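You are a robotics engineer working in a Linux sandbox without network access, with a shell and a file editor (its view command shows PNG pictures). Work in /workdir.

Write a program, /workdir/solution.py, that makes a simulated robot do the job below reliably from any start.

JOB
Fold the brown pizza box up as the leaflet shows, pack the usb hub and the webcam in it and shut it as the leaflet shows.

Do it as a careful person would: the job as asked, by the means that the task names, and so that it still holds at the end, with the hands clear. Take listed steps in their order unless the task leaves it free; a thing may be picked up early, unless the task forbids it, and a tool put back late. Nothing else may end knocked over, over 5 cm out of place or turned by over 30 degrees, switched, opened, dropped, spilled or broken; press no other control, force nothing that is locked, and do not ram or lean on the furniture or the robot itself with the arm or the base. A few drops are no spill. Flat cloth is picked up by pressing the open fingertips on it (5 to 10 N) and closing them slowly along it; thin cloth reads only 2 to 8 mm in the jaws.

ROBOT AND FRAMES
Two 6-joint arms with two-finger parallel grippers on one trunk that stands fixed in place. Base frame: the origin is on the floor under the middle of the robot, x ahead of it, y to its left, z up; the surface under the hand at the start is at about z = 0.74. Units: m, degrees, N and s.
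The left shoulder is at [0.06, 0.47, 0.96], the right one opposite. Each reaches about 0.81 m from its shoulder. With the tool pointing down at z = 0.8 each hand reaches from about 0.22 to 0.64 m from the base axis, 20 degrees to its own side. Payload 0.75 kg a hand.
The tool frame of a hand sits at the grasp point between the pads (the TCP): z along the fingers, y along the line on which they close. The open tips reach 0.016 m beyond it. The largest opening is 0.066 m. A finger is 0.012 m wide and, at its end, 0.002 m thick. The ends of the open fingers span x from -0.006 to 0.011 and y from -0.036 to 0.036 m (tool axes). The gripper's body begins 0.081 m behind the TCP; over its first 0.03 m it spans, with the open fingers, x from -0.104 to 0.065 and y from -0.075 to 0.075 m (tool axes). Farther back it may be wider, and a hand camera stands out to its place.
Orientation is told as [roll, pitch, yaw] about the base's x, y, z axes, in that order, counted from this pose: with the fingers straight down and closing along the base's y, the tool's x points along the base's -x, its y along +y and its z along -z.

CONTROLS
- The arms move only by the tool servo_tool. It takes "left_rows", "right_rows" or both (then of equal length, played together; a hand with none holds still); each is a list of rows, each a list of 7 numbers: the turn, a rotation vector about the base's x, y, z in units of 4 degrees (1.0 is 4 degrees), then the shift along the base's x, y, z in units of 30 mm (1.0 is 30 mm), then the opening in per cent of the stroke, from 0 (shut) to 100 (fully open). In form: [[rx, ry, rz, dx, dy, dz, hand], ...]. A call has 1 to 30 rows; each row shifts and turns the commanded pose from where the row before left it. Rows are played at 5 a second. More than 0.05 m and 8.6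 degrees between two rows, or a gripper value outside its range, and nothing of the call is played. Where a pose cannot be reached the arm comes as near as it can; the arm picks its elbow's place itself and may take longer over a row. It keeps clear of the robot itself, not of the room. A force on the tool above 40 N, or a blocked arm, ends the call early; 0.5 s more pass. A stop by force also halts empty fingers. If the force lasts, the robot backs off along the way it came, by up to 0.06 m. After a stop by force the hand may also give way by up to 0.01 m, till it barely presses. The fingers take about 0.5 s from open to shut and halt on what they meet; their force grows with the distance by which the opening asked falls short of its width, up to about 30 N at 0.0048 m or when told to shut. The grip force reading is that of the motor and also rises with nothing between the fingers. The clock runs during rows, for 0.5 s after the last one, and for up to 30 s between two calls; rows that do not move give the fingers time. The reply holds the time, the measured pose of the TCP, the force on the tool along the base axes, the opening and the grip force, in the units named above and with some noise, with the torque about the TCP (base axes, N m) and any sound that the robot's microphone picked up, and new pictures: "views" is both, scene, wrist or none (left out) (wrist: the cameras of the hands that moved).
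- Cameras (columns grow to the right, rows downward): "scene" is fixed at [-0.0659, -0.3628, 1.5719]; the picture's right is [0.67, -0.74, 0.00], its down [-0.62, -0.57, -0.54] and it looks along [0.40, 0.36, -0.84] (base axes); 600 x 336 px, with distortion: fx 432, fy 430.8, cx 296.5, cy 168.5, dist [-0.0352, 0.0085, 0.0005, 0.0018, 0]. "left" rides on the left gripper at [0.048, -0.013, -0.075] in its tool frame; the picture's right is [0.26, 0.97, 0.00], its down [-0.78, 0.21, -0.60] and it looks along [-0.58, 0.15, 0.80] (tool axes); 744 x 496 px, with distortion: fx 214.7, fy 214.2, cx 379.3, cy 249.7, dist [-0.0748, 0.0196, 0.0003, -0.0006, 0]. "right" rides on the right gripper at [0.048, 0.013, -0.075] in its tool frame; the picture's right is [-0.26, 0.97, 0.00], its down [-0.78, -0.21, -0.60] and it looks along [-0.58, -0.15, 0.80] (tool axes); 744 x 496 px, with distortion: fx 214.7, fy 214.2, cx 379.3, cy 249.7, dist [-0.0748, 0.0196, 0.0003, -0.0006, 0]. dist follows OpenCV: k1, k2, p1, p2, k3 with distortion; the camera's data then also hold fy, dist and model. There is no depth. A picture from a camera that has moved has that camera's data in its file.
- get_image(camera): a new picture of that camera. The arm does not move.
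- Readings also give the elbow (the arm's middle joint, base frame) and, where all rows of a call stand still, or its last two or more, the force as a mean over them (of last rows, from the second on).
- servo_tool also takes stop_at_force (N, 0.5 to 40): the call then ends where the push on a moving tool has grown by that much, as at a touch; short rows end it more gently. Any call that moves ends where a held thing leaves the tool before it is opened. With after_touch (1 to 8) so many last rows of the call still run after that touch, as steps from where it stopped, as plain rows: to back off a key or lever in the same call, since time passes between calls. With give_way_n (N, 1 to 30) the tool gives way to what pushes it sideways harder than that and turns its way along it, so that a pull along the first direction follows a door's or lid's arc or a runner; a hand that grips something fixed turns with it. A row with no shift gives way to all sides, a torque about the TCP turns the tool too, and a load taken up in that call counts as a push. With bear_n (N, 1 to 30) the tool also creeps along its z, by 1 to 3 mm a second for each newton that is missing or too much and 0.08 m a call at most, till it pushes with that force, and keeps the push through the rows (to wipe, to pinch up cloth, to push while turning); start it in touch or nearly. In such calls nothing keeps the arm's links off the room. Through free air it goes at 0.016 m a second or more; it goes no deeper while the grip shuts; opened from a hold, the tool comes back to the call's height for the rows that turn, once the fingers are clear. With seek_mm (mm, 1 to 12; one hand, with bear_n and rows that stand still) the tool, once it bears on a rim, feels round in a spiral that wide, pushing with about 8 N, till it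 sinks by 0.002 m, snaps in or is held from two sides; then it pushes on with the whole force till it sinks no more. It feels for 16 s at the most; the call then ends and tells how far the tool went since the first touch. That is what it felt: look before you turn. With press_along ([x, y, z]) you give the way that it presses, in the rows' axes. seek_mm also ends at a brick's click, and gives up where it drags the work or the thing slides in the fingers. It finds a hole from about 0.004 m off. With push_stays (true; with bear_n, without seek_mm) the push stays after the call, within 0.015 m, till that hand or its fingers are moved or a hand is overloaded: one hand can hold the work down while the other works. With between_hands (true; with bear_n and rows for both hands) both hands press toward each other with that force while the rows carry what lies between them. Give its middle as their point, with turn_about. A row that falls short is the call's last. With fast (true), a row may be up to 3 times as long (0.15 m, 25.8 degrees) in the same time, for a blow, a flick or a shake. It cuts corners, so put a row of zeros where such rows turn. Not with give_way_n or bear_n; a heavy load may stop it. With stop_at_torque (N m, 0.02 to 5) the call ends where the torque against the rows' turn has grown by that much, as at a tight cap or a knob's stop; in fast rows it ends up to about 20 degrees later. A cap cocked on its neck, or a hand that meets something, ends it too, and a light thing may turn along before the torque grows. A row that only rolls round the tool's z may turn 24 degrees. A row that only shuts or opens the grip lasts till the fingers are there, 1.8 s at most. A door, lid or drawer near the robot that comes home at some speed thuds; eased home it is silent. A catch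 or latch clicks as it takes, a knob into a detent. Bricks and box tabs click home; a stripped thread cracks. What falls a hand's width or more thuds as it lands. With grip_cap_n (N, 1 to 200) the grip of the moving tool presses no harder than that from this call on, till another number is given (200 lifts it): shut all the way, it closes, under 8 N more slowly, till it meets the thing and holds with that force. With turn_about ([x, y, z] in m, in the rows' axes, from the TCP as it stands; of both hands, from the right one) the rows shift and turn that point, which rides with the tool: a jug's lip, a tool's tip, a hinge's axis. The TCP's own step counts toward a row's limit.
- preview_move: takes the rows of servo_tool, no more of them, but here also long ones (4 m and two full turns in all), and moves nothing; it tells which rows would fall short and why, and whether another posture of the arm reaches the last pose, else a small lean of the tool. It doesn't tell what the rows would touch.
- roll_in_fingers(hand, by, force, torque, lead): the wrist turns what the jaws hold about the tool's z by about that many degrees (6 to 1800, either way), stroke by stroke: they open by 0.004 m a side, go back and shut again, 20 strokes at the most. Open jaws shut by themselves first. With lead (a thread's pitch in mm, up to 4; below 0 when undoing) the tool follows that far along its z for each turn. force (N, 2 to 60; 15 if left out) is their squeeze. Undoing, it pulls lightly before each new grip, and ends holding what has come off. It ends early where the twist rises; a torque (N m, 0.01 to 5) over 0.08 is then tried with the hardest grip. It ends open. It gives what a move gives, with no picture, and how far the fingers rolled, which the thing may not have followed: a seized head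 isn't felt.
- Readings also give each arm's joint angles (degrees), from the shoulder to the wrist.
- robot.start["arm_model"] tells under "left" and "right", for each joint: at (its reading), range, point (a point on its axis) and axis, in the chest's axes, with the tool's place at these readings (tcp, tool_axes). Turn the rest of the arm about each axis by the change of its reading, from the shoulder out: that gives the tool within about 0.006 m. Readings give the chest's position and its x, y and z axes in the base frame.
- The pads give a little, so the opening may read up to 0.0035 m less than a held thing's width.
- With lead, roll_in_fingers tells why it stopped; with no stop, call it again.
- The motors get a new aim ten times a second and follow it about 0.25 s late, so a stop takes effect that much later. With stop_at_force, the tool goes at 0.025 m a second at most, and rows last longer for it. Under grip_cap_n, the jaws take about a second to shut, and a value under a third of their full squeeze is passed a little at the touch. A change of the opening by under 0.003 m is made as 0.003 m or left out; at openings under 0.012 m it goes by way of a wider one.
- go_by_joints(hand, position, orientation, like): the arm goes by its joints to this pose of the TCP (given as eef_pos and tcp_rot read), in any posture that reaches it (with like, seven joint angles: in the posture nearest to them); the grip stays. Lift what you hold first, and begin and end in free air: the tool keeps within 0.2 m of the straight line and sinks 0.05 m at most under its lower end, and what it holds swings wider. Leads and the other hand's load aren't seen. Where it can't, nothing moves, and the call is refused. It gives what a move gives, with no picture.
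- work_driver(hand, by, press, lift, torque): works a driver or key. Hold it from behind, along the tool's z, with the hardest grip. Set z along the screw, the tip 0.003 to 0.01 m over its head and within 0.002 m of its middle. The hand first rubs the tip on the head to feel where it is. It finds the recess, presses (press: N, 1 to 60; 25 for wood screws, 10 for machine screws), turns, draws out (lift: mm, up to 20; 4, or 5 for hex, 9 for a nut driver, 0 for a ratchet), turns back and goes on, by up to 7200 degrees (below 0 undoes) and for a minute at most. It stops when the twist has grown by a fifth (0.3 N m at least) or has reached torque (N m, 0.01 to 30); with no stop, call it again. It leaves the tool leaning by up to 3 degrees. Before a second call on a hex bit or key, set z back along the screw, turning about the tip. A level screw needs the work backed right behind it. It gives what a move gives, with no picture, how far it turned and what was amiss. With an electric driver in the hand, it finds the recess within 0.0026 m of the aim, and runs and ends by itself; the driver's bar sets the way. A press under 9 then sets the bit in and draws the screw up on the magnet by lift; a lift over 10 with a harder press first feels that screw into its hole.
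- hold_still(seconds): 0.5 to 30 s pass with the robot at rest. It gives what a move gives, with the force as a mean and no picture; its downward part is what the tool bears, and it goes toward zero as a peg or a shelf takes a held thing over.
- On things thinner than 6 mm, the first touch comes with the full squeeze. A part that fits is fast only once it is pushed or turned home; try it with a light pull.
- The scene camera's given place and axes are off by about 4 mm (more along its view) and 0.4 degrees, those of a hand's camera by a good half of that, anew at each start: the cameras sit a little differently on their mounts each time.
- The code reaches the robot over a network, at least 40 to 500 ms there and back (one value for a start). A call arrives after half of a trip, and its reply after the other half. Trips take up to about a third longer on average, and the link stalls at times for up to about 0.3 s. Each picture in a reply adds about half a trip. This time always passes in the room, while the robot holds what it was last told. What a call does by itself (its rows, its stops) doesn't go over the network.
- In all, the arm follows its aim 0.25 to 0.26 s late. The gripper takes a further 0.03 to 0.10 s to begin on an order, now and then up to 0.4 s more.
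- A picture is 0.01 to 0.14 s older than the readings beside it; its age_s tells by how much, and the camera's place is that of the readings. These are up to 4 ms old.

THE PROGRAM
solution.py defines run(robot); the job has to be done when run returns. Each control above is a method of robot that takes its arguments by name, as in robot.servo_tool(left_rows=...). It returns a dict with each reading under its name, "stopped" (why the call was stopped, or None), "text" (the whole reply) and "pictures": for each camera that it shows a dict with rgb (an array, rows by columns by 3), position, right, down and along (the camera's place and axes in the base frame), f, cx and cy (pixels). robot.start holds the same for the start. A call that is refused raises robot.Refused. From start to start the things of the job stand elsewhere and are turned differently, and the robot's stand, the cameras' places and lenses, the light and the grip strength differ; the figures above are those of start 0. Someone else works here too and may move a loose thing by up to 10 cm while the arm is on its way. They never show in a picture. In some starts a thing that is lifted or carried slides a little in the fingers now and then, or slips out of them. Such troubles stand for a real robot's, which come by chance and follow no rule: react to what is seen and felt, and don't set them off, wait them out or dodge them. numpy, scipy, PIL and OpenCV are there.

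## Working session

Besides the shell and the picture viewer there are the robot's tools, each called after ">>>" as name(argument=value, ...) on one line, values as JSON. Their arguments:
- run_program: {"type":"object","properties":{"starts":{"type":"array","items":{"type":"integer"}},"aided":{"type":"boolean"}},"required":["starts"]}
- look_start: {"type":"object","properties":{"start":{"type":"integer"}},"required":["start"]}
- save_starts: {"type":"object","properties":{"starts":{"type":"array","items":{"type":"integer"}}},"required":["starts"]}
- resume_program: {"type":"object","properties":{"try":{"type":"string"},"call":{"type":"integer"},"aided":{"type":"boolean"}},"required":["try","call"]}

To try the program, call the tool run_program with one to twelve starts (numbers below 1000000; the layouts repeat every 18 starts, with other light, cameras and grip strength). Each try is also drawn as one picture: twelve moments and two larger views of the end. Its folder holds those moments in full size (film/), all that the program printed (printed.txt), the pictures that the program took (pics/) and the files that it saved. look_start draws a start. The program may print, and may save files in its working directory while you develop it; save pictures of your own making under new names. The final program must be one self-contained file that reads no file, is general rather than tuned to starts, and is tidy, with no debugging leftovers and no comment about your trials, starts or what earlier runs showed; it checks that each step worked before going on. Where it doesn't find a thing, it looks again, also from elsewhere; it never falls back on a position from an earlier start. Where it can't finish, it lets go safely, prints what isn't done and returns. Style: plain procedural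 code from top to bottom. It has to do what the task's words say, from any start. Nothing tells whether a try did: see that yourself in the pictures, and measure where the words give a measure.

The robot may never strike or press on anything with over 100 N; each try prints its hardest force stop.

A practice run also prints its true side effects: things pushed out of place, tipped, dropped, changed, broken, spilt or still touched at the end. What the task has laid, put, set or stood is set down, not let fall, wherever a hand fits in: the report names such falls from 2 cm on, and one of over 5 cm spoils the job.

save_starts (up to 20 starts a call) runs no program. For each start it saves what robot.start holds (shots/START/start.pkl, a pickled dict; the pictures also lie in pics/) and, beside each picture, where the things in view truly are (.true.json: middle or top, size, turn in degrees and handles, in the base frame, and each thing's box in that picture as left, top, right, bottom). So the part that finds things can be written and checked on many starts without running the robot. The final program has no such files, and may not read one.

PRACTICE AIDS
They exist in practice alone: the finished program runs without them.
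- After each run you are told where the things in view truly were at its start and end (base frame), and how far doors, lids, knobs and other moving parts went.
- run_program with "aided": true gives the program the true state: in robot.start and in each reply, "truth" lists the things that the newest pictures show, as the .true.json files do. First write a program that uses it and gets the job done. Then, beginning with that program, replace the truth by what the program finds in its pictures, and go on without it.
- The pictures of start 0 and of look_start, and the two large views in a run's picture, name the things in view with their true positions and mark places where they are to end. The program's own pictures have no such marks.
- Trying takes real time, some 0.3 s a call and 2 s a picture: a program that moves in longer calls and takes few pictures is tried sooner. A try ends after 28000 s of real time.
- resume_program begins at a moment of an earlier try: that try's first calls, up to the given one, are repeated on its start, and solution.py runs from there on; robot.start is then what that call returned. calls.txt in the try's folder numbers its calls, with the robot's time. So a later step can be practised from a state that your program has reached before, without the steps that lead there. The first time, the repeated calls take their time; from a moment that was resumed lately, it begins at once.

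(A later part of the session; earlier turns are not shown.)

>>> run_program(starts=[72,73,75,77,78,79,82,86], aided=true)

```text
start 72: the program ran to its end; ended at 788 s after 221 calls; force stops 0; side effects: none; picture: runs/078_start72/film.png
truly, at the start (base frame, m): brown pizza box middle [0.353, 0.105, 0.741], turned -13.0 degrees; usb hub middle [0.315, -0.263, 0.748], turned 147.0 degrees; brown pizza box inside top [0.353, 0.106, 0.743], turned -13.0 degrees; webcam middle [0.358, -0.188, 0.749], turned -3.0 degrees; hard disk middle [0.405, -0.348, 0.789], turned -90.0 degrees; hard disk middle [0.405, -0.392, 0.789], turned -90.0 degrees; brown pizza box front wall middle [0.329, 0.0, 0.741], turned to -0.0 degrees (shut 90.0, open 0.0); brown pizza box left side middle [0.248, 0.128, 0.741], turned to -0.0 degrees (shut 90.0, open 0.0); brown pizza box wall top middle [0.323, -0.028, 0.741], turned to -0.0 degrees (shut 90.0, open 0.0); brown pizza box right side middle [0.457, 0.081, 0.741], turned to -0.0 degrees (shut 90.0, open 0.0); brown pizza box back wall middle [0.377, 0.209, 0.741], turned to -0.0 degrees (shut 90.0, open 0.0); brown pizza box left front ear middle [0.225, 0.024, 0.741], turned to -0.0 degrees (shut 90.0, open 0.0); memory module middle [0.288, -0.348, 0.769], turned -90.0 degrees; brown pizza box right front ear middle [0.433, -0.024, 0.741], turned to -0.0 degrees (shut 90.0, open 0.0); brown pizza box inner wall middle [0.316, -0.056, 0.741], turned to -0.0 degrees (shut 90.0, open 0.0); slotted holder middle [0.337, -0.37, 0.754], turned -90.0 degrees
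truly, at the end (base frame, m): brown pizza box inside top [0.353, 0.049, 0.743], turned -1.0 degrees; hard disk middle [0.405, -0.348, 0.789], turned -90.0 degrees; memory module middle [0.288, -0.348, 0.769], turned -90.0 degrees; hard disk middle [0.405, -0.392, 0.789], turned -90.0 degrees; memory module middle [0.288, -0.392, 0.769], turned -90.0 degrees; wireless card middle [0.225, -0.37, 0.77], turned -90.0 degrees; slotted holder middle [0.337, -0.37, 0.754], turned -90.0 degrees; brown pizza box wall top middle [0.352, -0.032, 0.793], turned to 82.0 degrees (shut 90.0, open 0.0); brown pizza box front wall middle [0.352, -0.035, 0.767], turned to 89.5 degrees (shut 90.0, open 0.0); brown pizza box left front ear middle [0.3, -0.031, 0.767], turned to 89.6 degrees (shut 90.0, open 0.0); brown pizza box inner wall middle [0.352, -0.028, 0.768], turned to 97.1 degrees (shut 90.0, open 0.0); brown pizza box lid flap middle [0.352, -0.023, 0.771], turned to 87.2 degrees (shut 90.0, open 0.0); heat sink middle [0.217, -0.49, 0.753], turned -90.0 degrees; brown pizza box lid middle [0.353, 0.054, 0.792], turned to 92.5 degrees (shut 90.0, open 0.0); brown pizza box left lid wing middle [0.277, 0.052, 0.773], turned to 91.4 degrees (shut 90.0, open 0.0); brown pizza box left side middle [0.272, 0.048, 0.767], turned to 89.6 degrees (shut 90.0, open 0.0)
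truly, parts that move: brown pizza box front wall turns from 90 (shut) to 0 (open) degrees: -0 at the start, -0.3 to 90.5 on the way, 89.5 at the end; brown pizza box left side turns from 90 (shut) to 0 (open) degrees: -0 at the start, -0 to 152 on the way, 89.6 at the end; brown pizza box wall top turns from 90 (shut) to 0 (open) degrees: -0 at the start, -0.1 to 97.4 on the way, 82 at the end; brown pizza box right side turns from 90 (shut) to 0 (open) degrees: -0 at the start, -0 to 147.2 on the way, 89.6 at the end; brown pizza box back wall turns from 90 (shut) to 0 (open) degrees: -0 at the start, -0.4 to 90.6 on the way, 87.6 at the end; brown pizza box left front ear turns from 90 (shut) to 0 (open) degrees: -0 at the start, -49.3 to 159.4 on the way, 89.6 at the end; brown pizza box right front ear turns from 90 (shut) to 0 (open) degrees: -0 at the start, -29.9 to 160.2 on the way, 89.6 at the end; brown pizza box inner wall turns from 90 (shut) to 0 (open) degrees: -0 at the start, -0 to 105.5 on the way, 97.1 at the end
0 survey #0-4 
1 make_room #4-6 
2 raise_sid #6-58 side+ 89/87 side- 89/91 pries 2
3 tuck_fron #58-72 fear+ 86/88 fear- 87/87
4 fold_fron #72-95 front 91/90 top 82/80 inner 99/99 pries 1
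5 tuck_back #95-108 bear+ 93/93 bear- 92/92
6 raise_lid #108-139 back 37/6 lid 0/-0 pries 1
7 pack #139-158 
8 fold_wing #158-200 back 29/27 lid 26/30 wing+ 94/92 wing- 92/92 flap 63/64
9 shut_lid #200-220 back 86/88 lid 91/92 flap 90/87
The box is folded, packed and shut.
cpu 102 of 127

start 73: the program ran to its end; ended at 751 s after 256 calls; force stops 4, the hardest at 46 N; side effects: none; picture: runs/078_start73/film.png
truly, at the start (base frame, m): brown pizza box middle [0.391, 0.166, 0.741], turned -5.0 degrees; usb hub middle [0.425, -0.124, 0.748], turned -62.0 degrees; brown pizza box inside top [0.391, 0.168, 0.743], turned -5.0 degrees; webcam middle [0.338, -0.114, 0.749], turned -91.0 degrees; brown pizza box back wall middle [0.4, 0.273, 0.741], turned to -0.0 degrees (shut 90.0, open 0.0); brown pizza box left back ear middle [0.293, 0.282, 0.741], turned to 0.0 degrees (shut 90.0, open 0.0); brown pizza box lid middle [0.409, 0.374, 0.741], turned to 0.0 degrees (shut 90.0, open 0.0); brown pizza box left side middle [0.284, 0.175, 0.741], turned to -0.0 degrees (shut 90.0, open 0.0); brown pizza box right back ear middle [0.507, 0.263, 0.741], turned to 0.0 degrees (shut 90.0, open 0.0); brown pizza box left lid wing middle [0.313, 0.386, 0.741], turned to 0.0 degrees (shut 90.0, open 0.0); brown pizza box right side middle [0.497, 0.157, 0.741], turned to -0.0 degrees (shut 90.0, open 0.0); brown pizza box right lid wing middle [0.506, 0.369, 0.741], turned to 0.0 degrees (shut 90.0, open 0.0); brown pizza box front wall middle [0.381, 0.059, 0.741], turned to -0.0 degrees (shut 90.0, open 0.0); brown pizza box lid flap middle [0.418, 0.471, 0.741], turned to 0.0 degrees (shut 90.0, open 0.0); brown pizza box left front ear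 middle [0.275, 0.068, 0.741], turned to -0.0 degrees (shut 90.0, open 0.0); brown pizza box inner wall middle [0.376, 0.002, 0.741], turned to -0.0 degrees (shut 90.0, open 0.0)
truly, at the end (base frame, m): brown pizza box middle [0.36, 0.089, 0.741], turned -3.0 degrees; usb hub middle [0.521, -0.142, 0.748], turned 179.0 degrees; brown pizza box inside top [0.361, 0.09, 0.743], turned -3.0 degrees; webcam middle [0.294, -0.138, 0.749], turned -178.0 degrees; brown pizza box inner wall middle [0.356, -0.006, 0.803], turned to 70.8 degrees (shut 90.0, open 0.0); brown pizza box wall top middle [0.355, -0.025, 0.785], turned to 20.5 degrees (shut 90.0, open 0.0); brown pizza box left back ear middle [0.275, 0.198, 0.767], turned to -15.9 degrees (shut 90.0, open 0.0); brown pizza box back wall middle [0.365, 0.196, 0.741], turned to -0.0 degrees (shut 90.0, open 0.0); brown pizza box front wall middle [0.356, -0.009, 0.762], turned to 51.9 degrees (shut 90.0, open 0.0); brown pizza box left front ear middle [0.304, 0.012, 0.768], turned to 88.7 degrees (shut 90.0, open 0.0); brown pizza box right front ear middle [0.41, 0.007, 0.768], turned to 87.5 degrees (shut 90.0, open 0.0); brown pizza box left side middle [0.278, 0.092, 0.767], turned to 88.3 degrees (shut 90.0, open 0.0); brown pizza box right back ear middle [0.455, 0.19, 0.767], turned to -15.2 degrees (shut 90.0, open 0.0); brown pizza box right side middle [0.443, 0.085, 0.767], turned to 88.4 degrees (shut 90.0, open 0.0); brown pizza box lid middle [0.37, 0.298, 0.741], turned to -0.0 degrees (shut 90.0, open 0.0); brown pizza box left lid wing middle [0.274, 0.305, 0.742], turned to 0.4 degrees (shut 90.0, open 0.0)
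truly, parts that move: brown pizza box back wall turns from 90 (shut) to 0 (open) degrees: -0 at the start, -0.1 to 6.2 on the way, -0 at the end; brown pizza box left back ear turns from 90 (shut) to 0 (open) degrees: 0 at the start, -32.1 to 0.4 on the way, -15.9 at the end; brown pizza box lid turns from 90 (shut) to 0 (open) degrees: 0 at the start, -0.3 to 4.9 on the way, -0 at the end; brown pizza box left side turns from 90 (shut) to 0 (open) degrees: -0 at the start, -0 to 147.7 on the way, 88.3 at the end; brown pizza box right back ear turns from 90 (shut) to 0 (open) degrees: 0 at the start, -32.2 to 0.3 on the way, -15.2 at the end; brown pizza box left lid wing turns from 90 (shut) to 0 (open) degrees: 0 at the start, 0 to 0.4 on the way, 0.4 at the end; brown pizza box right side turns from 90 (shut) to 0 (open) degrees: -0 at the start, -0 to 147.7 on the way, 88.4 at the end; brown pizza box right lid wing turns from 90 (shut) to 0 (open) degrees: 0 at the start, 0 to 0.2 on the way, 0.1 at the end
0 survey #0-4 
 ? #29 L7 make_room/bring r share 0.53/26
 ? #30 L9 make_room/bring rs share 0.83/161 searched
1 make_room #4-33 
!! #36 TROUBLE a move was cut short: stopped in row 11 (left hand): the force on the tool passed its limit at 40 N  @ persist/raise_sides/place_blank/slide/go/play
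 ? #46 L13  lrs share 0.13/445
 ? #46 L14  rsl share 0.13/444
 ? #46 L15  rsl share 0.95/440 searched
2 raise_sid #33-90 side+ 88/87 side- 88/88 pries 2
3 tuck_fron #90-103 fear+ 87/88 fear- 89/89
 ! #134 L48 seat_tabs top -10 T1; inner 20 T9
 ! #150 L49 seat_tabs top 52 T35; inner 55 T71
!! #188 TROUBLE a move was cut short: stopped in row 2 (right hand): the force on the tool passed its limit at 40 N  @ persist/fold_front/seat_tabs/go_free/go/play
!! #219 TROUBLE a move was cut short: stopped in row 2 (right hand): the force on the tool passed its limit at 40 N  @ persist/fold_front/seat_tabs/go_free/go/play
!! #250 TROUBLE a move was cut short: stopped in row 9 (left hand): the force on the tool passed its limit at 46 N ( @ persist/fold_front/seat_tabs/leave_wall/go_free/go/play
Stopped, because a move was cut short: stopped in row 9 (left hand): the force on the tool passed its limit at 46 N (the readings are from after the stop); the commanded pose is now the measured one. Not done: fold the front wall; tuck the back ears in; raise the lid; pack the usb hub and the webcam; fold the wings and the flap; shut the lid.
cpu 118 of 144

start 75: the program ran to its end; ended at 98 s after 60 calls; force stops 0; side effects: none; picture: runs/078_start75/film.png
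truly, at the start (base frame, m): brown pizza box middle [0.389, 0.125, 0.741], turned -10.0 degrees; usb hub middle [0.444, -0.16, 0.748], turned 149.0 degrees; brown pizza box inside top [0.39, 0.126, 0.743], turned -10.0 degrees; webcam middle [0.245, -0.113, 0.749], turned 78.0 degrees; brown pizza box inner wall middle [0.36, -0.037, 0.741], turned to -0.0 degrees (shut 90.0, open 0.0); hard disk middle [0.455, -0.298, 0.789], turned -90.0 degrees; brown pizza box wall top middle [0.365, -0.009, 0.741], turned to -0.0 degrees (shut 90.0, open 0.0); brown pizza box front wall middle [0.37, 0.019, 0.741], turned to -0.0 degrees (shut 90.0, open 0.0); brown pizza box right front ear middle [0.475, 0.0, 0.741], turned to -0.0 degrees (shut 90.0, open 0.0); memory module middle [0.338, -0.298, 0.769], turned -90.0 degrees; hard disk middle [0.455, -0.342, 0.789], turned -90.0 degrees; slotted holder middle [0.387, -0.32, 0.754], turned -90.0 degrees; memory module middle [0.338, -0.342, 0.769], turned -90.0 degrees; wireless card middle [0.275, -0.32, 0.77], turned -90.0 degrees; brown pizza box left front ear middle [0.265, 0.038, 0.741], turned to -0.0 degrees (shut 90.0, open 0.0); brown pizza box left side middle [0.284, 0.144, 0.741], turned to -0.0 degrees (shut 90.0, open 0.0)
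truly, at the end (base frame, m): brown pizza box middle [0.389, 0.125, 0.741], turned -10.0 degrees; usb hub middle [0.514, -0.132, 0.748], turned 180.0 degrees; brown pizza box inside top [0.39, 0.126, 0.743], turned -10.0 degrees; webcam middle [0.212, -0.045, 0.749], turned 80.0 degrees; memory module middle [0.338, -0.298, 0.769], turned -90.0 degrees; wireless card middle [0.275, -0.32, 0.77], turned -90.0 degrees; memory module middle [0.338, -0.342, 0.769], turned -90.0 degrees; hard disk middle [0.455, -0.298, 0.789], turned -90.0 degrees; slotted holder middle [0.387, -0.32, 0.754], turned -90.0 degrees; hard disk middle [0.455, -0.342, 0.789], turned -90.0 degrees; brown pizza box inner wall middle [0.36, -0.037, 0.741], turned to -0.0 degrees (shut 90.0, open 0.0); brown pizza box back wall middle [0.409, 0.23, 0.741], turned to -0.0 degrees (shut 90.0, open 0.0); brown pizza box lid middle [0.427, 0.331, 0.741], turned to 0.0 degrees (shut 90.0, open 0.0); brown pizza box wall top middle [0.365, -0.009, 0.741], turned to -0.0 degrees (shut 90.0, open 0.0); brown pizza box left back ear middle [0.303, 0.249, 0.741], turned to 0.0 degrees (shut 90.0, open 0.0); brown pizza box left lid wing middle [0.332, 0.351, 0.741], turned to 0.0 degrees (shut 90.0, open 0.0)
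truly, parts that move: brown pizza box inner wall turns from 90 (shut) to 0 (open) degrees: -0 at the start, -0 to -0 on the way, -0 at the end; brown pizza box wall top turns from 90 (shut) to 0 (open) degrees: -0 at the start, -0 to -0 on the way, -0 at the end; brown pizza box front wall turns from 90 (shut) to 0 (open) degrees: -0 at the start, -0 to -0 on the way, -0 at the end; brown pizza box right front ear turns from 90 (shut) to 0 (open) degrees: -0 at the start, -0 to -0 on the way, -0 at the end; brown pizza box left front ear turns from 90 (shut) to 0 (open) degrees: -0 at the start, -0 to -0 on the way, -0 at the end; brown pizza box left side turns from 90 (shut) to 0 (open) degrees: -0 at the start, -0 to -0 on the way, -0 at the end; brown pizza box back wall turns from 90 (shut) to 0 (open) degrees: -0 at the start, -0 to -0 on the way, -0 at the end; brown pizza box left back ear turns from 90 (shut) to 0 (open) degrees: 0 at the start, 0 to 0 on the way, 0 at the end
0 survey #0-4 
!! #22 TROUBLE an item lies out of reach @ persist/make_room/bring/pick/choose_hold
!! #38 TROUBLE an item lies out of reach @ persist/make_room/bring/pick/choose_hold
!! #54 TROUBLE an item lies out of reach @ persist/make_room/bring/pick/choose_hold
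Stopped, because an item lies out of reach. Not done: make room to fold; raise the side walls; tuck the front ears in; fold the front wall; tuck the back ears in; raise the lid; pack the usb hub and the webcam; fold the wings and the flap; shut the lid.
cpu 3 of 21

start 77: the program ran to its end; ended at 1082 s after 393 calls; force stops 2, the hardest at 40 N; side effects: none; picture: runs/078_start77/film.png
truly, at the start (base frame, m): brown pizza box middle [0.435, 0.238, 0.741], turned -20.0 degrees; usb hub middle [0.498, -0.037, 0.748], turned -140.0 degrees; brown pizza box inside top [0.436, 0.24, 0.743], turned -20.0 degrees; webcam middle [0.294, -0.046, 0.749], turned -152.0 degrees; brown pizza box left side middle [0.334, 0.274, 0.741], turned to -0.0 degrees (shut 90.0, open 0.0); brown pizza box left back ear middle [0.371, 0.375, 0.741], turned to 0.0 degrees (shut 90.0, open 0.0); brown pizza box back wall middle [0.472, 0.339, 0.741], turned to -0.0 degrees (shut 90.0, open 0.0); brown pizza box left front ear middle [0.298, 0.173, 0.741], turned to -0.0 degrees (shut 90.0, open 0.0); brown pizza box front wall middle [0.399, 0.137, 0.741], turned to -0.0 degrees (shut 90.0, open 0.0); brown pizza box wall top middle [0.389, 0.11, 0.741], turned to -0.0 degrees (shut 90.0, open 0.0); brown pizza box inner wall middle [0.38, 0.083, 0.741], turned to -0.0 degrees (shut 90.0, open 0.0); brown pizza box right side middle [0.536, 0.202, 0.741], turned to -0.0 degrees (shut 90.0, open 0.0); wireless card middle [0.325, -0.27, 0.77], turned -90.0 degrees; memory module middle [0.388, -0.248, 0.769], turned -90.0 degrees; brown pizza box left lid wing middle [0.416, 0.471, 0.741], turned to 0.0 degrees (shut 90.0, open 0.0); brown pizza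 box right back ear middle [0.572, 0.302, 0.741], turned to 0.0 degrees (shut 90.0, open 0.0)
truly, at the end (base frame, m): brown pizza box middle [0.362, 0.101, 0.741], turned 4.0 degrees; usb hub middle [0.409, -0.175, 0.748], turned -179.0 degrees; brown pizza box inside top [0.362, 0.103, 0.743], turned 4.0 degrees; webcam middle [0.517, -0.128, 0.749], turned -177.0 degrees; brown pizza box inner wall middle [0.37, 0.001, 0.808], turned to 55.6 degrees (shut 90.0, open 0.0); brown pizza box left back ear middle [0.265, 0.2, 0.767], turned to -13.7 degrees (shut 90.0, open 0.0); brown pizza box wall top middle [0.371, -0.013, 0.785], turned to 19.0 degrees (shut 90.0, open 0.0); brown pizza box back wall middle [0.354, 0.208, 0.742], turned to 0.2 degrees (shut 90.0, open 0.0); brown pizza box right back ear middle [0.444, 0.214, 0.767], turned to -17.1 degrees (shut 90.0, open 0.0); brown pizza box front wall middle [0.369, 0.004, 0.762], turned to 51.7 degrees (shut 90.0, open 0.0); brown pizza box left side middle [0.28, 0.095, 0.767], turned to 87.7 degrees (shut 90.0, open 0.0); brown pizza box left front ear middle [0.315, 0.019, 0.768], turned to 89.3 degrees (shut 90.0, open 0.0); brown pizza box lid middle [0.346, 0.31, 0.742], turned to -0.3 degrees (shut 90.0, open 0.0); brown pizza box right front ear middle [0.421, 0.026, 0.767], turned to 86.8 degrees (shut 90.0, open 0.0); brown pizza box right side middle [0.444, 0.108, 0.767], turned to 89.1 degrees (shut 90.0, open 0.0); brown pizza box left lid wing middle [0.249, 0.306, 0.742], turned to 0.2 degrees (shut 90.0, open 0.0)
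truly, parts that move: brown pizza box left side turns from 90 (shut) to 0 (open) degrees: -0 at the start, -0 to 146.7 on the way, 87.7 at the end; brown pizza box left back ear turns from 90 (shut) to 0 (open) degrees: 0 at the start, -27.9 to 0.3 on the way, -13.7 at the end; brown pizza box back wall turns from 90 (shut) to 0 (open) degrees: -0 at the start, -0 to 6.2 on the way, 0.2 at the end; brown pizza box left front ear turns from 90 (shut) to 0 (open) degrees: -0 at the start, -27.9 to 163.4 on the way, 89.3 at the end; brown pizza box front wall turns from 90 (shut) to 0 (open) degrees: -0 at the start, -0.3 to 90.6 on the way, 51.7 at the end; brown pizza box wall top turns from 90 (shut) to 0 (open) degrees: -0 at the start, -0.2 to 59.3 on the way, 19 at the end; brown pizza box inner wall turns from 90 (shut) to 0 (open) degrees: -0 at the start, -0 to 129.6 on the way, 55.6 at the end; brown pizza box right side turns from 90 (shut) to 0 (open) degrees: -0 at the start, -0 to 149.1 on the way, 89.1 at the end
 ? #3 L3 survey r share 0.35/67 searched
0 survey #0-4 
1 make_room #4-29 
2 raise_sid #29-90 side+ 88/88 side- 88/88 pries 3
3 tuck_fron #90-105 fear+ 87/87 fear- 89/90
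 ! #135 L49 seat_tabs top 49 T33; inner 55 T70
!! #153 TROUBLE a move was cut short: stopped in row 2 (right hand): the force on the tool passed its limit at 40 N  @ persist/fold_front/seat_tabs/go_free/go/play
!! #183 TROUBLE a move was cut short: stopped in row 2 (right hand): the force on the tool passed its limit at 40 N  @ persist/fold_front/seat_tabs/go_free/go/play
 ! #216 L59 seat_tabs inner 32 T54
 ! #237 L60 seat_tabs inner 48 T54
 ! #300 L63 seat_tabs inner 45 T54
 ! #365 L67 seat_tabs inner 45 T54
!! #387 TROUBLE the front wall does not lock @ persist/fold_front
Stopped, because the front wall does not lock. Not done: fold the front wall; tuck the back ears in; raise the lid; pack the usb hub and the webcam; fold the wings and the flap; shut the lid.
cpu 176 of 203

start 78: the program ran to its end; ended at 787 s after 214 calls; force stops 0; side effects: none; picture: runs/078_start78/film.png
truly, at the start (base frame, m): brown pizza box middle [0.241, 0.088, 0.741], turned 1.0 degrees; usb hub middle [0.447, -0.237, 0.748], turned 4.0 degrees; brown pizza box inside top [0.241, 0.09, 0.743], turned 1.0 degrees; webcam middle [0.288, -0.167, 0.749], turned -172.0 degrees; brown pizza box right side middle [0.348, 0.091, 0.741], turned to -0.0 degrees (shut 90.0, open 0.0); brown pizza box right back ear middle [0.346, 0.197, 0.741], turned to 0.0 degrees (shut 90.0, open 0.0); hard disk middle [0.405, -0.348, 0.789], turned -90.0 degrees; brown pizza box back wall middle [0.239, 0.195, 0.741], turned to -0.0 degrees (shut 90.0, open 0.0); brown pizza box right front ear middle [0.351, -0.017, 0.741], turned to -0.0 degrees (shut 90.0, open 0.0); brown pizza box front wall middle [0.244, -0.019, 0.741], turned to -0.0 degrees (shut 90.0, open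 0.0); memory module middle [0.288, -0.348, 0.769], turned -90.0 degrees; hard disk middle [0.405, -0.392, 0.789], turned -90.0 degrees; brown pizza box wall top middle [0.244, -0.048, 0.741], turned to -0.0 degrees (shut 90.0, open 0.0); brown pizza box right lid wing middle [0.333, 0.303, 0.741], turned to 0.0 degrees (shut 90.0, open 0.0); slotted holder middle [0.337, -0.37, 0.754], turned -90.0 degrees; brown pizza box inner wall middle [0.245, -0.076, 0.741], turned to -0.0 degrees (shut 90.0, open 0.0)
truly, at the end (base frame, m): brown pizza box inside top [0.35, 0.049, 0.743], turned 1.0 degrees; hard disk middle [0.405, -0.348, 0.789], turned -90.0 degrees; memory module middle [0.288, -0.348, 0.769], turned -90.0 degrees; hard disk middle [0.405, -0.392, 0.789], turned -90.0 degrees; memory module middle [0.288, -0.392, 0.769], turned -90.0 degrees; wireless card middle [0.225, -0.37, 0.77], turned -90.0 degrees; slotted holder middle [0.337, -0.37, 0.754], turned -90.0 degrees; brown pizza box wall top middle [0.351, -0.031, 0.793], turned to 81.8 degrees (shut 90.0, open 0.0); brown pizza box front wall middle [0.351, -0.035, 0.767], turned to 89.5 degrees (shut 90.0, open 0.0); brown pizza box inner wall middle [0.351, -0.027, 0.768], turned to 97.3 degrees (shut 90.0, open 0.0); brown pizza box lid flap middle [0.351, -0.023, 0.773], turned to 87.7 degrees (shut 90.0, open 0.0); heat sink middle [0.217, -0.49, 0.753], turned -90.0 degrees; brown pizza box lid middle [0.35, 0.054, 0.793], turned to 92.0 degrees (shut 90.0, open 0.0); brown pizza box left lid wing middle [0.274, 0.05, 0.773], turned to 91.5 degrees (shut 90.0, open 0.0); brown pizza box left side middle [0.268, 0.046, 0.767], turned to 89.6 degrees (shut 90.0, open 0.0); brown pizza box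 right side middle [0.432, 0.048, 0.767], turned to 89.6 degrees (shut 90.0, open 0.0)
truly, parts that move: brown pizza box right side turns from 90 (shut) to 0 (open) degrees: -0 at the start, -0 to 148.6 on the way, 89.6 at the end; brown pizza box right back ear turns from 90 (shut) to 0 (open) degrees: 0 at the start, -35.8 to 162.6 on the way, 90.8 at the end; brown pizza box back wall turns from 90 (shut) to 0 (open) degrees: -0 at the start, -0.2 to 90.6 on the way, 87.6 at the end; brown pizza box right front ear turns from 90 (shut) to 0 (open) degrees: -0 at the start, -35.8 to 157.7 on the way, 89.6 at the end; brown pizza box front wall turns from 90 (shut) to 0 (open) degrees: -0 at the start, -0.3 to 90.6 on the way, 89.5 at the end; brown pizza box wall top turns from 90 (shut) to 0 (open) degrees: -0 at the start, -0 to 97.5 on the way, 81.8 at the end; brown pizza box right lid wing turns from 90 (shut) to 0 (open) degrees: 0 at the start, 0 to 154 on the way, 91.8 at the end; brown pizza box inner wall turns from 90 (shut) to 0 (open) degrees: -0 at the start, -0 to 108.7 on the way, 97.3 at the end
0 survey #0-4 
1 make_room #4-6 
2 raise_sid #6-51 side+ 88/88 side- 87/87 pries 2
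3 tuck_fron #51-65 fear+ 85/87 fear- 84/84
4 fold_fron #65-88 front 89/90 top 81/80 inner 98/99 pries 1
5 tuck_back #88-101 bear+ 92/92 bear- 93/94
6 raise_lid #101-132 back 36/6 lid 4/2 pries 1
7 pack #132-151 
8 fold_wing #151-193 back 26/28 lid 33/31 wing+ 93/92 wing- 92/92 flap 64/64
9 shut_lid #193-213 back 86/88 lid 90/92 flap 90/88
The box is folded, packed and shut.
cpu 110 of 135

start 79: the program ran to its end; ended at 1297 s after 376 calls; force stops 1, the hardest at 40 N; side effects: none; picture: runs/078_start79/film.png
truly, at the start (base frame, m): brown pizza box middle [0.31, 0.145, 0.741], turned 29.0 degrees; usb hub middle [0.27, -0.124, 0.748], turned -162.0 degrees; brown pizza box inside top [0.309, 0.147, 0.743], turned 29.0 degrees; webcam middle [0.385, -0.093, 0.749], turned -155.0 degrees; brown pizza box right back ear middle [0.352, 0.291, 0.741], turned to 0.0 degrees (shut 90.0, open 0.0); brown pizza box right side middle [0.404, 0.198, 0.741], turned to -0.0 degrees (shut 90.0, open 0.0); brown pizza box right lid wing middle [0.291, 0.378, 0.741], turned to 0.0 degrees (shut 90.0, open 0.0); brown pizza box back wall middle [0.258, 0.239, 0.741], turned to -0.0 degrees (shut 90.0, open 0.0); leaflet middle [0.647, 0.238, 0.873], turned -91.0 degrees; brown pizza box right front ear middle [0.456, 0.104, 0.741], turned to -0.0 degrees (shut 90.0, open 0.0); brown pizza box lid middle [0.208, 0.328, 0.741], turned to -0.0 degrees (shut 90.0, open 0.0); brown pizza box left front ear middle [0.269, -0.001, 0.741], turned to -0.0 degrees (shut 90.0, open 0.0); brown pizza box inner wall middle [0.39, 0.002, 0.741], turned to -0.0 degrees (shut 90.0, open 0.0); brown pizza box wall top middle [0.376, 0.026, 0.741], turned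 to -0.0 degrees (shut 90.0, open 0.0); brown pizza box front wall middle [0.362, 0.052, 0.741], turned to -0.0 degrees (shut 90.0, open 0.0); brown pizza box left back ear middle [0.165, 0.187, 0.741], turned to 0.0 degrees (shut 90.0, open 0.0)
truly, at the end (base frame, m): brown pizza box inside top [0.375, 0.054, 0.743], turned -3.0 degrees; memory module middle [0.338, -0.298, 0.769], turned -90.0 degrees; wireless card middle [0.275, -0.32, 0.77], turned -90.0 degrees; memory module middle [0.338, -0.342, 0.769], turned -90.0 degrees; hard disk middle [0.455, -0.298, 0.789], turned -90.0 degrees; slotted holder middle [0.388, -0.32, 0.754], turned -90.0 degrees; hard disk middle [0.455, -0.342, 0.789], turned -90.0 degrees; brown pizza box wall top middle [0.371, -0.026, 0.793], turned to 83.7 degrees (shut 90.0, open 0.0); brown pizza box left front ear middle [0.319, -0.023, 0.767], turned to 89.6 degrees (shut 90.0, open 0.0); brown pizza box front wall middle [0.371, -0.029, 0.767], turned to 89.5 degrees (shut 90.0, open 0.0); brown pizza box inner wall middle [0.372, -0.022, 0.768], turned to 95.4 degrees (shut 90.0, open 0.0); brown pizza box lid flap middle [0.372, -0.018, 0.772], turned to 87.4 degrees (shut 90.0, open 0.0); heat sink middle [0.267, -0.44, 0.753], turned -90.0 degrees; brown pizza box lid middle [0.376, 0.06, 0.793], turned to 92.3 degrees (shut 90.0, open 0.0); brown pizza box left lid wing middle [0.298, 0.06, 0.773], turned to 88.0 degrees (shut 90.0, open 0.0); brown pizza box left side middle [0.294, 0.056, 0.767], turned to 89.7 degrees (shut 90.0, open 0.0)
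truly, parts that move: brown pizza box right back ear turns from 90 (shut) to 0 (open) degrees: 0 at the start, -42.5 to 164 on the way, 93.2 at the end; brown pizza box right side turns from 90 (shut) to 0 (open) degrees: -0 at the start, -0 to 150.2 on the way, 91.2 at the end; brown pizza box right lid wing turns from 90 (shut) to 0 (open) degrees: 0 at the start, 0 to 153.7 on the way, 92 at the end; brown pizza box back wall turns from 90 (shut) to 0 (open) degrees: -0 at the start, -0.8 to 90.6 on the way, 87.5 at the end; brown pizza box right front ear turns from 90 (shut) to 0 (open) degrees: -0 at the start, -42.5 to 158.5 on the way, 89.6 at the end; brown pizza box lid turns from 90 (shut) to 0 (open) degrees: -0 at the start, -2.2 to 92.3 on the way, 92.3 at the end; brown pizza box left front ear turns from 90 (shut) to 0 (open) degrees: -0 at the start, -43.9 to 162.6 on the way, 89.6 at the end; brown pizza box inner wall turns from 90 (shut) to 0 (open) degrees: -0 at the start, -1.1 to 110 on the way, 95.4 at the end
 #4-28 
 ? #31 L11 lace_blank/slide l share 0.23/76
 ? #32 L13 lace_blank/slide sl share 0.96/153 searched
2 raise_sid #28-95 side+ 89/89 side- 91/90 pries 2
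3 tuck_fron #95-111 fear+ 85/87 fear- 88/89
 ! #160 L63 seat_tabs top 19 T1; inner -8 T6
4 fold_fron #111-171 front 91/90 top 82/80 inner 99/99 pries 3
5 tuck_back #171-185 bear+ 92/93 bear- 91/92
6 raise_lid #185-219 back 35/6 lid 3/0 pries 1
7 pack #219-238 
8 fold_wing #238-280 back 24/26 lid 35/33 wing+ 94/92 wing- 94/92 flap 62/62
 ! #293 L102 tuck_flap flap 55 T90
 ? #296 L103 back/look_at_lid lrs share 0.39/669
 ? #296 L104 back/look_at_lid rsl share 0.40/668
 ? #296 L105 back/look_at_lid rsl share 0.20/493 searched
 ! #296 L105 look_at_lid back 17 T87; lid 28 T88; flap 10 T90
 ? #296 L106 nd_lid/hold_tray r share 0.44/135
 ? #296 L107 nd_lid/hold_tray rs share 0.45/379
 ? #296 L108 nd_lid/hold_tray rs share 0.43/201 searched
 ? #297 L109 hold_tray/aim_at r share 0.44/149
 ? #298 L110 hold_tray/aim_at rs share 0.43/352
 ? #298 L111 hold_tray/aim_at rs share 0.39/217 searched
 ? #299 L112 nd_lid/hold_tray r share 0.46/127
 ? #300 L113 nd_lid/hold_tray rs share 0.39/303
 ? #300 L114 nd_lid/hold_tray rs share 0.39/303 searched
 ? #303 L115 d/tip_lid/aim_at lrs share 0.41/376
 ? #303 L116 d/tip_lid/aim_at rsl share 0.41/377
 ? #303 L117 d/tip_lid/aim_at rsl share 0.28/407 searched
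 ? #309 L118 back/look_at_lid lrs share 0.32/622
 ? #309 L119 back/look_at_lid rsl share 0.33/622
 ? #309 L120 back/look_at_lid rsl share 0.35/651 searched
 ! #309 L120 look_at_lid back 54 T87; lid -10 T87; flap -8 T92
 ? #312 L121 d/tip_lid/aim_at lrs share 0.44/370
 ? #312 L122 d/tip_lid/aim_at rsl share 0.44/370
 ? #312 L123 d/tip_lid/aim_at rsl share 0.44/371 searched
 ? #318 L124 back/look_at_lid lrs share 0.33/608
 ? #318 L125 back/look_at_lid rsl share 0.31/654
 ? #318 L126 back/look_at_lid rsl share 0.33/660 searched
 ! #318 L126 look_at_lid lid -3 T84
 ? #321 L127 d/tip_lid/aim_at lrs share 0.44/371
 ? #321 L128 d/tip_lid/aim_at rsl share 0.44/371
 ? #321 L129 d/tip_lid/aim_at rsl share 0.44/371 searched
 ! #327 L130 look_at_lid flap -14 T72
!! #327 TROUBLE the lid does not stand @ persist/shut_lid/fold_wings_and_flap/stand_lid
!! #344 TROUBLE a move was cut short: stopped in row 23 (left hand): the force on the tool passed its limit at 40 N  @ persist/shut_lid/tip_lid/go/play
 ! #363 L141 tuck_flap flap 82 T71
9 shut_lid #280-375 back 86/88 lid 91/92 flap 91/87
The box is folded, packed and shut.
cpu 275 of 317

start 82: the program ran to its end; ended at 807 s after 239 calls; force stops 0; side effects: none; picture: runs/078_start82/film.png
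truly, at the start (base frame, m): brown pizza box middle [0.277, 0.1, 0.741], turned 5.0 degrees; usb hub middle [0.457, -0.242, 0.748], turned -176.0 degrees; brown pizza box inside top [0.277, 0.102, 0.743], turned 5.0 degrees; webcam middle [0.341, -0.176, 0.749], turned 90.0 degrees; hard disk middle [0.405, -0.348, 0.789], turned -90.0 degrees; memory module middle [0.288, -0.348, 0.769], turned -90.0 degrees; hard disk middle [0.405, -0.392, 0.789], turned -90.0 degrees; slotted holder middle [0.337, -0.37, 0.754], turned -90.0 degrees; brown pizza box inner wall middle [0.291, -0.064, 0.741], turned to -0.0 degrees (shut 90.0, open 0.0); memory module middle [0.288, -0.392, 0.769], turned -90.0 degrees; brown pizza box wall top middle [0.288, -0.036, 0.741], turned to -0.0 degrees (shut 90.0, open 0.0); brown pizza box right side middle [0.384, 0.109, 0.741], turned to -0.0 degrees (shut 90.0, open 0.0); wireless card middle [0.225, -0.37, 0.77], turned -90.0 degrees; brown pizza box right back ear middle [0.375, 0.215, 0.741], turned to 0.0 degrees (shut 90.0, open 0.0); brown pizza box back wall middle [0.268, 0.207, 0.741], turned to -0.0 degrees (shut 90.0, open 0.0); brown pizza box right front ear middle [0.393, 0.002, 0.741], turned to -0.0 degrees (shut 90.0, open 0.0)
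truly, at the end (base frame, m): brown pizza box inside top [0.358, 0.048, 0.743], turned -1.0 degrees; hard disk middle [0.405, -0.348, 0.789], turned -90.0 degrees; memory module middle [0.288, -0.348, 0.769], turned -90.0 degrees; hard disk middle [0.405, -0.392, 0.789], turned -90.0 degrees; memory module middle [0.288, -0.392, 0.769], turned -90.0 degrees; wireless card middle [0.225, -0.37, 0.77], turned -90.0 degrees; slotted holder middle [0.337, -0.37, 0.754], turned -90.0 degrees; brown pizza box wall top middle [0.357, -0.032, 0.793], turned to 81.3 degrees (shut 90.0, open 0.0); brown pizza box front wall middle [0.357, -0.035, 0.767], turned to 89.5 degrees (shut 90.0, open 0.0); brown pizza box left front ear middle [0.304, -0.031, 0.767], turned to 89.6 degrees (shut 90.0, open 0.0); brown pizza box inner wall middle [0.357, -0.028, 0.768], turned to 97.8 degrees (shut 90.0, open 0.0); brown pizza box lid flap middle [0.357, -0.024, 0.77], turned to 87.0 degrees (shut 90.0, open 0.0); brown pizza box lid middle [0.358, 0.054, 0.792], turned to 92.8 degrees (shut 90.0, open 0.0); brown pizza box left lid wing middle [0.281, 0.052, 0.772], turned to 91.3 degrees (shut 90.0, open 0.0); brown pizza box left side middle [0.276, 0.048, 0.767], turned to 89.8 degrees (shut 90.0, open 0.0); brown pizza box right side middle [0.439, 0.045, 0.767], turned to 89.8 degrees (shut 90.0, open 0.0)
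truly, parts that move: brown pizza box inner wall turns from 90 (shut) to 0 (open) degrees: -0 at the start, -0 to 106.3 on the way, 97.8 at the end; brown pizza box wall top turns from 90 (shut) to 0 (open) degrees: -0 at the start, -0.2 to 97.4 on the way, 81.3 at the end; brown pizza box right side turns from 90 (shut) to 0 (open) degrees: -0 at the start, -0 to 148.6 on the way, 89.8 at the end; brown pizza box right back ear turns from 90 (shut) to 0 (open) degrees: 0 at the start, -36 to 164.5 on the way, 91.5 at the end; brown pizza box back wall turns from 90 (shut) to 0 (open) degrees: -0 at the start, -0.3 to 90.6 on the way, 87.8 at the end; brown pizza box right front ear turns from 90 (shut) to 0 (open) degrees: -0 at the start, -36.1 to 158 on the way, 89.6 at the end; brown pizza box front wall turns from 90 (shut) to 0 (open) degrees: -0 at the start, -0.2 to 90.6 on the way, 89.5 at the end; brown pizza box left side turns from 90 (shut) to 0 (open) degrees: -0 at the start, -0 to 147.6 on the way, 89.8 at the end
0 survey #0-4 
1 make_room #4-17 
2 raise_sid #17-74 side+ 87/88 side- 88/88 pries 3
3 tuck_fron #74-89 fear+ 86/86 fear- 85/88
4 fold_fron #89-112 front 89/90 top 81/80 inner 98/99 pries 1
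5 tuck_back #112-126 bear+ 91/93 bear- 94/93
6 raise_lid #126-157 back 35/6 lid 3/0 pries 1
7 pack #157-176 
8 fold_wing #176-218 back 29/29 lid 30/31 wing+ 94/93 wing- 92/91 flap 64/63
9 shut_lid #218-238 back 86/88 lid 90/93 flap 91/87
The box is folded, packed and shut.
cpu 102 of 131

start 86: the program ran to its end; ended at 773 s after 239 calls; force stops 0; side effects: none; picture: runs/078_start86/film.png
truly, at the start (base frame, m): brown pizza box middle [0.44, 0.017, 0.741], turned 12.0 degrees; usb hub middle [0.568, -0.232, 0.748], turned -82.0 degrees; brown pizza box inside top [0.44, 0.019, 0.743], turned 12.0 degrees; webcam middle [0.344, -0.219, 0.749], turned 72.0 degrees; brown pizza box left back ear middle [0.313, 0.099, 0.741], turned to 0.0 degrees (shut 90.0, open 0.0); brown pizza box left side middle [0.336, -0.005, 0.741], turned to -0.0 degrees (shut 90.0, open 0.0); memory module middle [0.388, -0.348, 0.769], turned -90.0 degrees; brown pizza box back wall middle [0.418, 0.122, 0.741], turned to -0.0 degrees (shut 90.0, open 0.0); hard disk middle [0.505, -0.348, 0.789], turned -90.0 degrees; wireless card middle [0.325, -0.37, 0.77], turned -90.0 degrees; brown pizza box left lid wing middle [0.301, 0.205, 0.741], turned to 0.0 degrees (shut 90.0, open 0.0); memory module middle [0.388, -0.392, 0.769], turned -90.0 degrees; hard disk middle [0.505, -0.392, 0.789], turned -90.0 degrees; brown pizza box lid middle [0.396, 0.222, 0.741], turned to 0.0 degrees (shut 90.0, open 0.0); slotted holder middle [0.437, -0.37, 0.754], turned -90.0 degrees; brown pizza box inner wall middle [0.475, -0.144, 0.741], turned to -0.0 degrees (shut 90.0, open 0.0)
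truly, at the end (base frame, m): brown pizza box inside top [0.356, 0.048, 0.743], turned 2.0 degrees; memory module middle [0.388, -0.348, 0.769], turned -90.0 degrees; wireless card middle [0.325, -0.37, 0.77], turned -90.0 degrees; memory module middle [0.388, -0.392, 0.769], turned -90.0 degrees; hard disk middle [0.505, -0.348, 0.789], turned -90.0 degrees; slotted holder middle [0.437, -0.37, 0.754], turned -90.0 degrees; brown pizza box wall top middle [0.358, -0.032, 0.793], turned to 81.3 degrees (shut 90.0, open 0.0); hard disk middle [0.505, -0.392, 0.789], turned -90.0 degrees; brown pizza box front wall middle [0.358, -0.035, 0.767], turned to 89.5 degrees (shut 90.0, open 0.0); brown pizza box left front ear middle [0.306, -0.033, 0.767], turned to 89.6 degrees (shut 90.0, open 0.0); brown pizza box inner wall middle [0.358, -0.028, 0.768], turned to 97.8 degrees (shut 90.0, open 0.0); brown pizza box lid flap middle [0.358, -0.024, 0.771], turned to 87.0 degrees (shut 90.0, open 0.0); heat sink middle [0.317, -0.49, 0.753], turned -90.0 degrees; brown pizza box lid middle [0.356, 0.054, 0.792], turned to 92.7 degrees (shut 90.0, open 0.0); brown pizza box left lid wing middle [0.28, 0.048, 0.772], turned to 92.2 degrees (shut 90.0, open 0.0); brown pizza box left side middle [0.274, 0.044, 0.767], turned to 89.7 degrees (shut 90.0, open 0.0)
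truly, parts that move: brown pizza box left back ear turns from 90 (shut) to 0 (open) degrees: 0 at the start, -42.3 to 163.1 on the way, 90.2 at the end; brown pizza box left side turns from 90 (shut) to 0 (open) degrees: -0 at the start, -0 to 150.1 on the way, 89.7 at the end; brown pizza box back wall turns from 90 (shut) to 0 (open) degrees: -0 at the start, -0 to 90.6 on the way, 87.6 at the end; brown pizza box left lid wing turns from 90 (shut) to 0 (open) degrees: 0 at the start, 0 to 154.1 on the way, 92.2 at the end; brown pizza box lid turns from 90 (shut) to 0 (open) degrees: 0 at the start, -2.1 to 92.7 on the way, 92.7 at the end; brown pizza box inner wall turns from 90 (shut) to 0 (open) degrees: -0 at the start, -0 to 109.7 on the way, 97.8 at the end; brown pizza box left front ear turns from 90 (shut) to 0 (open) degrees: -0 at the start, -42.3 to 163 on the way, 89.6 at the end; brown pizza box wall top turns from 90 (shut) to 0 (open) degrees: -0 at the start, -0.2 to 97.3 on the way, 81.3 at the end
0 survey #0-4 
1 make_room #4-6 
2 raise_sid #6-71 side+ 87/87 side- 89/90 pries 3
3 tuck_fron #71-85 fear+ 86/86 fear- 87/88
4 fold_fron #85-109 front 91/90 top 82/80 inner 99/99 pries 1
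5 tuck_back #109-122 bear+ 92/92 bear- 91/92
6 raise_lid #122-153 back 37/6 lid 0/-0 pries 1
7 pack #153-176 
8 fold_wing #176-218 back 25/23 lid 28/30 wing+ 94/92 wing- 93/92 flap 63/65
9 shut_lid #218-238 back 86/88 lid 90/93 flap 90/87
The box is folded, packed and shut.
cpu 105 of 132
```

```bash
cd /workdir/dev2; sed -n '/^def tuck_front_ears/,/^def tuck_back/p' job.py; python3 rl.py 078_start77 105 137 | cut -c1-190
```

```text
def tuck_front_ears():
    hold_down('left', -15, 55, 42)
    slide('left', SPOTS['front'])
    tuck_ear('right', 'fear+')
    tuck_ear('right', 'fear-')


def tuck_back_ears():
#105 _front_ears/tuck_ear 325 r tip(-74 -50 66) off(-5 -0 -4) rot(-0.3 0.3 -0.3) F(0 1 -5)/(0 0 0) w50.1 
   L45 r 0.83/107 box(366 86 -3)(364 95 -2 0) side- 84/83 fear- 89/90
#106 uck_front_ears/slide 328 l tip(-15 63 6) off(-0 0 2) rot(0.4 -0.3 -0.2) F(4 -5 13)/(0 0 -16) w53.5 
#107 nt/start_fold/aim_at 332 r tip(-9 -167 72) off(5 0 1) rot(1.2 -1.8 -0.2) F(1 1 -5)/(0 0 0) w66.1 
   L46 r 1.00/53 box(368 85 -3)(363 95 -2 0) 
#108 front/start_fold/pry 333 r tip(-16 -164 17) off(-2 -0 3) rot(0.0 -0.5 -0.1) F(-3 -6 3)/(0 0 0) w66.1 
#109 front/start_fold/pry 336 r tip(-13 -162 1) off(1 1 -0) rot(0.2 0.3 -0.3) F(-3 -4 17)/(0 0 -9) w66.1 
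#110 front/start_fold/pry 337 r tip(-13 -163 1) off(1 -2 -1) rot(-0.2 0.8 -0.4) F(-6 -9 17)/(0 0 -9) w58.5 
#111 front/start_fold/pry 344 r tip(-13 -160 1) off(1 1 -1) rot(-0.0 0.4 -0.4) F(-0 -3 16)/(0 0 -9) w52.4 
#112 front/start_fold/pry 346 r tip(-13 -156 14) off(1 1 -1) rot(0.5 0.1 -0.5) F(-1 -5 19)/(0 0 -12) w51.2 
#113 front/start_fold/pry 350 r tip(-12 -163 52) off(2 1 -3) rot(-0.2 0.4 -0.1) F(1 2 -4)/(0 0 0) w65.8 
   L47 r 0.90/55 box(367 88 -3)(363 96 -2 0) 
#114 t/raise_front/settle 353 r tip(-1 -197 47) off(3 4 3) rot(0.7 0.4 0.1) F(6 5 -5)/(0 0 0) w45.9 
#115 t/raise_front/settle 354 r tip(-6 -179 14) off(-2 1 -2) rot(0.1 0.2 0.5) F(-3 -4 4)/(0 0 0) w45.9 
#116 ld_front/raise_front 360 r tip(-1 -51 107) off(3 -3 -4) rot(-0.3 -0.3 -0.9) F(-4 -6 1)/(0 0 0) w45.9 
#117 ld_front/raise_front 365 r tip(-4 -169 113) off(0 -3 -0) rot(-0.1 -0.0 -0.8) F(4 5 -4)/(0 0 0) w45.9 
   L48 r 0.76/129 box(367 87 -2)(363 96 -2 0) front 43/44 top 3/1 inner 9/7
#118 uck_front_ears/slide 369 l tip(-16 64 6) off(-0 0 2) rot(0.6 -0.2 -0.1) F(3 -4 13)/(0 0 -16) w53.8 
#119 old_front/roll_front 371 r tip(-1 -189 107) off(3 4 1) rot(0.0 -0.4 0.2) F(7 5 -4)/(0 0 0) w0.0 
#120 old_front/roll_front 377 r tip(-4 -68 35) off(-0 -7 -6) rot(-0.4 0.3 -0.2) F(-2 -5 4)/(0 0 -4) w57.7 
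#121 old_front/roll_front 379 r tip(-6 -68 22) off(-2 -4 -5) rot(-0.5 0.0 0.0) F(-6 -8 3)/(0 0 -3) w43.4 
#122 old_front/roll_front 381 r tip(-8 -73 15) off(-4 -1 0) rot(0.3 0.0 0.6) F(5 10 -1)/(0 0 -1) w26.3 
#123 fold_front/seat_tabs 383 r tip(-8 -77 14) off(-4 1 3) rot(0.4 -0.5 0.6) F(7 14 1)/(0 0 0) w8.1 
#124 fold_front/seat_tabs 384 r tip(-6 -82 11) off(-2 -4 0) rot(-0.2 -0.5 0.7) F(-1 13 -0)/(-0 -10 0) w10.4 
#125 fold_front/seat_tabs 386 r tip(-5 -83 10) off(-1 -5 -1) rot(-0.2 -0.5 0.7) F(1 17 7)/(-0 -10 -10) w11.2 
#126 fold_front/seat_tabs 388 r tip(-6 -82 12) off(-2 -4 1) rot(-0.2 -0.3 0.6) F(-1 -1 -6)/(0 0 5) w8.1 
#127 fold_front/seat_tabs 390 r tip(1 -85 12) off(5 -7 1) rot(-0.3 -0.6 0.1) F(-2 12 1)/(-0 -12 0) w10.1 
#128 fold_front/seat_tabs 392 r tip(-0 -89 3) off(4 -11 -8) rot(-1.1 -0.2 0.0) F(-5 6 11)/(-0 -12 -14) w11.2 
#129 fold_front/seat_tabs 394 r tip(-1 -89 4) off(3 -11 -7) rot(-0.9 0.0 0.0) F(5 6 -8)/(0 0 5) w8.1 
#130 fold_front/seat_tabs 396 r tip(6 -90 7) off(10 -12 -4) rot(-0.7 -0.4 -0.4) F(-0 15 -1)/(0 -14 0) w10.4 
#131 fold_front/seat_tabs 398 r tip(6 -93 2) off(10 -15 -9) rot(-1.2 -0.3 -0.7) F(4 21 15)/(0 -14 -17) w10.9 
#132 seat_tabs/leave_wall 401 r tip(-3 -83 84) off(1 -5 -7) rot(-0.7 0.1 0.5) F(1 1 -4)/(0 0 0) w32.8 
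#133 fold_front/seat_tabs 402 r tip(-3 -130 106) off(0 3 2) rot(0.2 -0.0 -0.0) F(8 12 -1)/(0 0 0) w32.8 
   L49 lrs 0.89/342 box(365 76 -3)(360 82 -4 0) front 47/52 top 49/33 inner 55/70
#136 uck_front_ears/slide 418 l tip(-14 94 6) off(0 5 2) rot(0.3 -0.2 -0.3) F(1 -7 9)/(1 5 -13) w54.0 
   L50 l 0.84/75 box(374 95 -2)(369 103 -2 0) top 49/33 inner 55/69
#137 uck_front_ears/slide 420 l tip(-20 76 6) off(-0 2 2) rot(0.3 -0.3 -0.3) F(3 -5 12)/(0 0 -16) w54.0 
```

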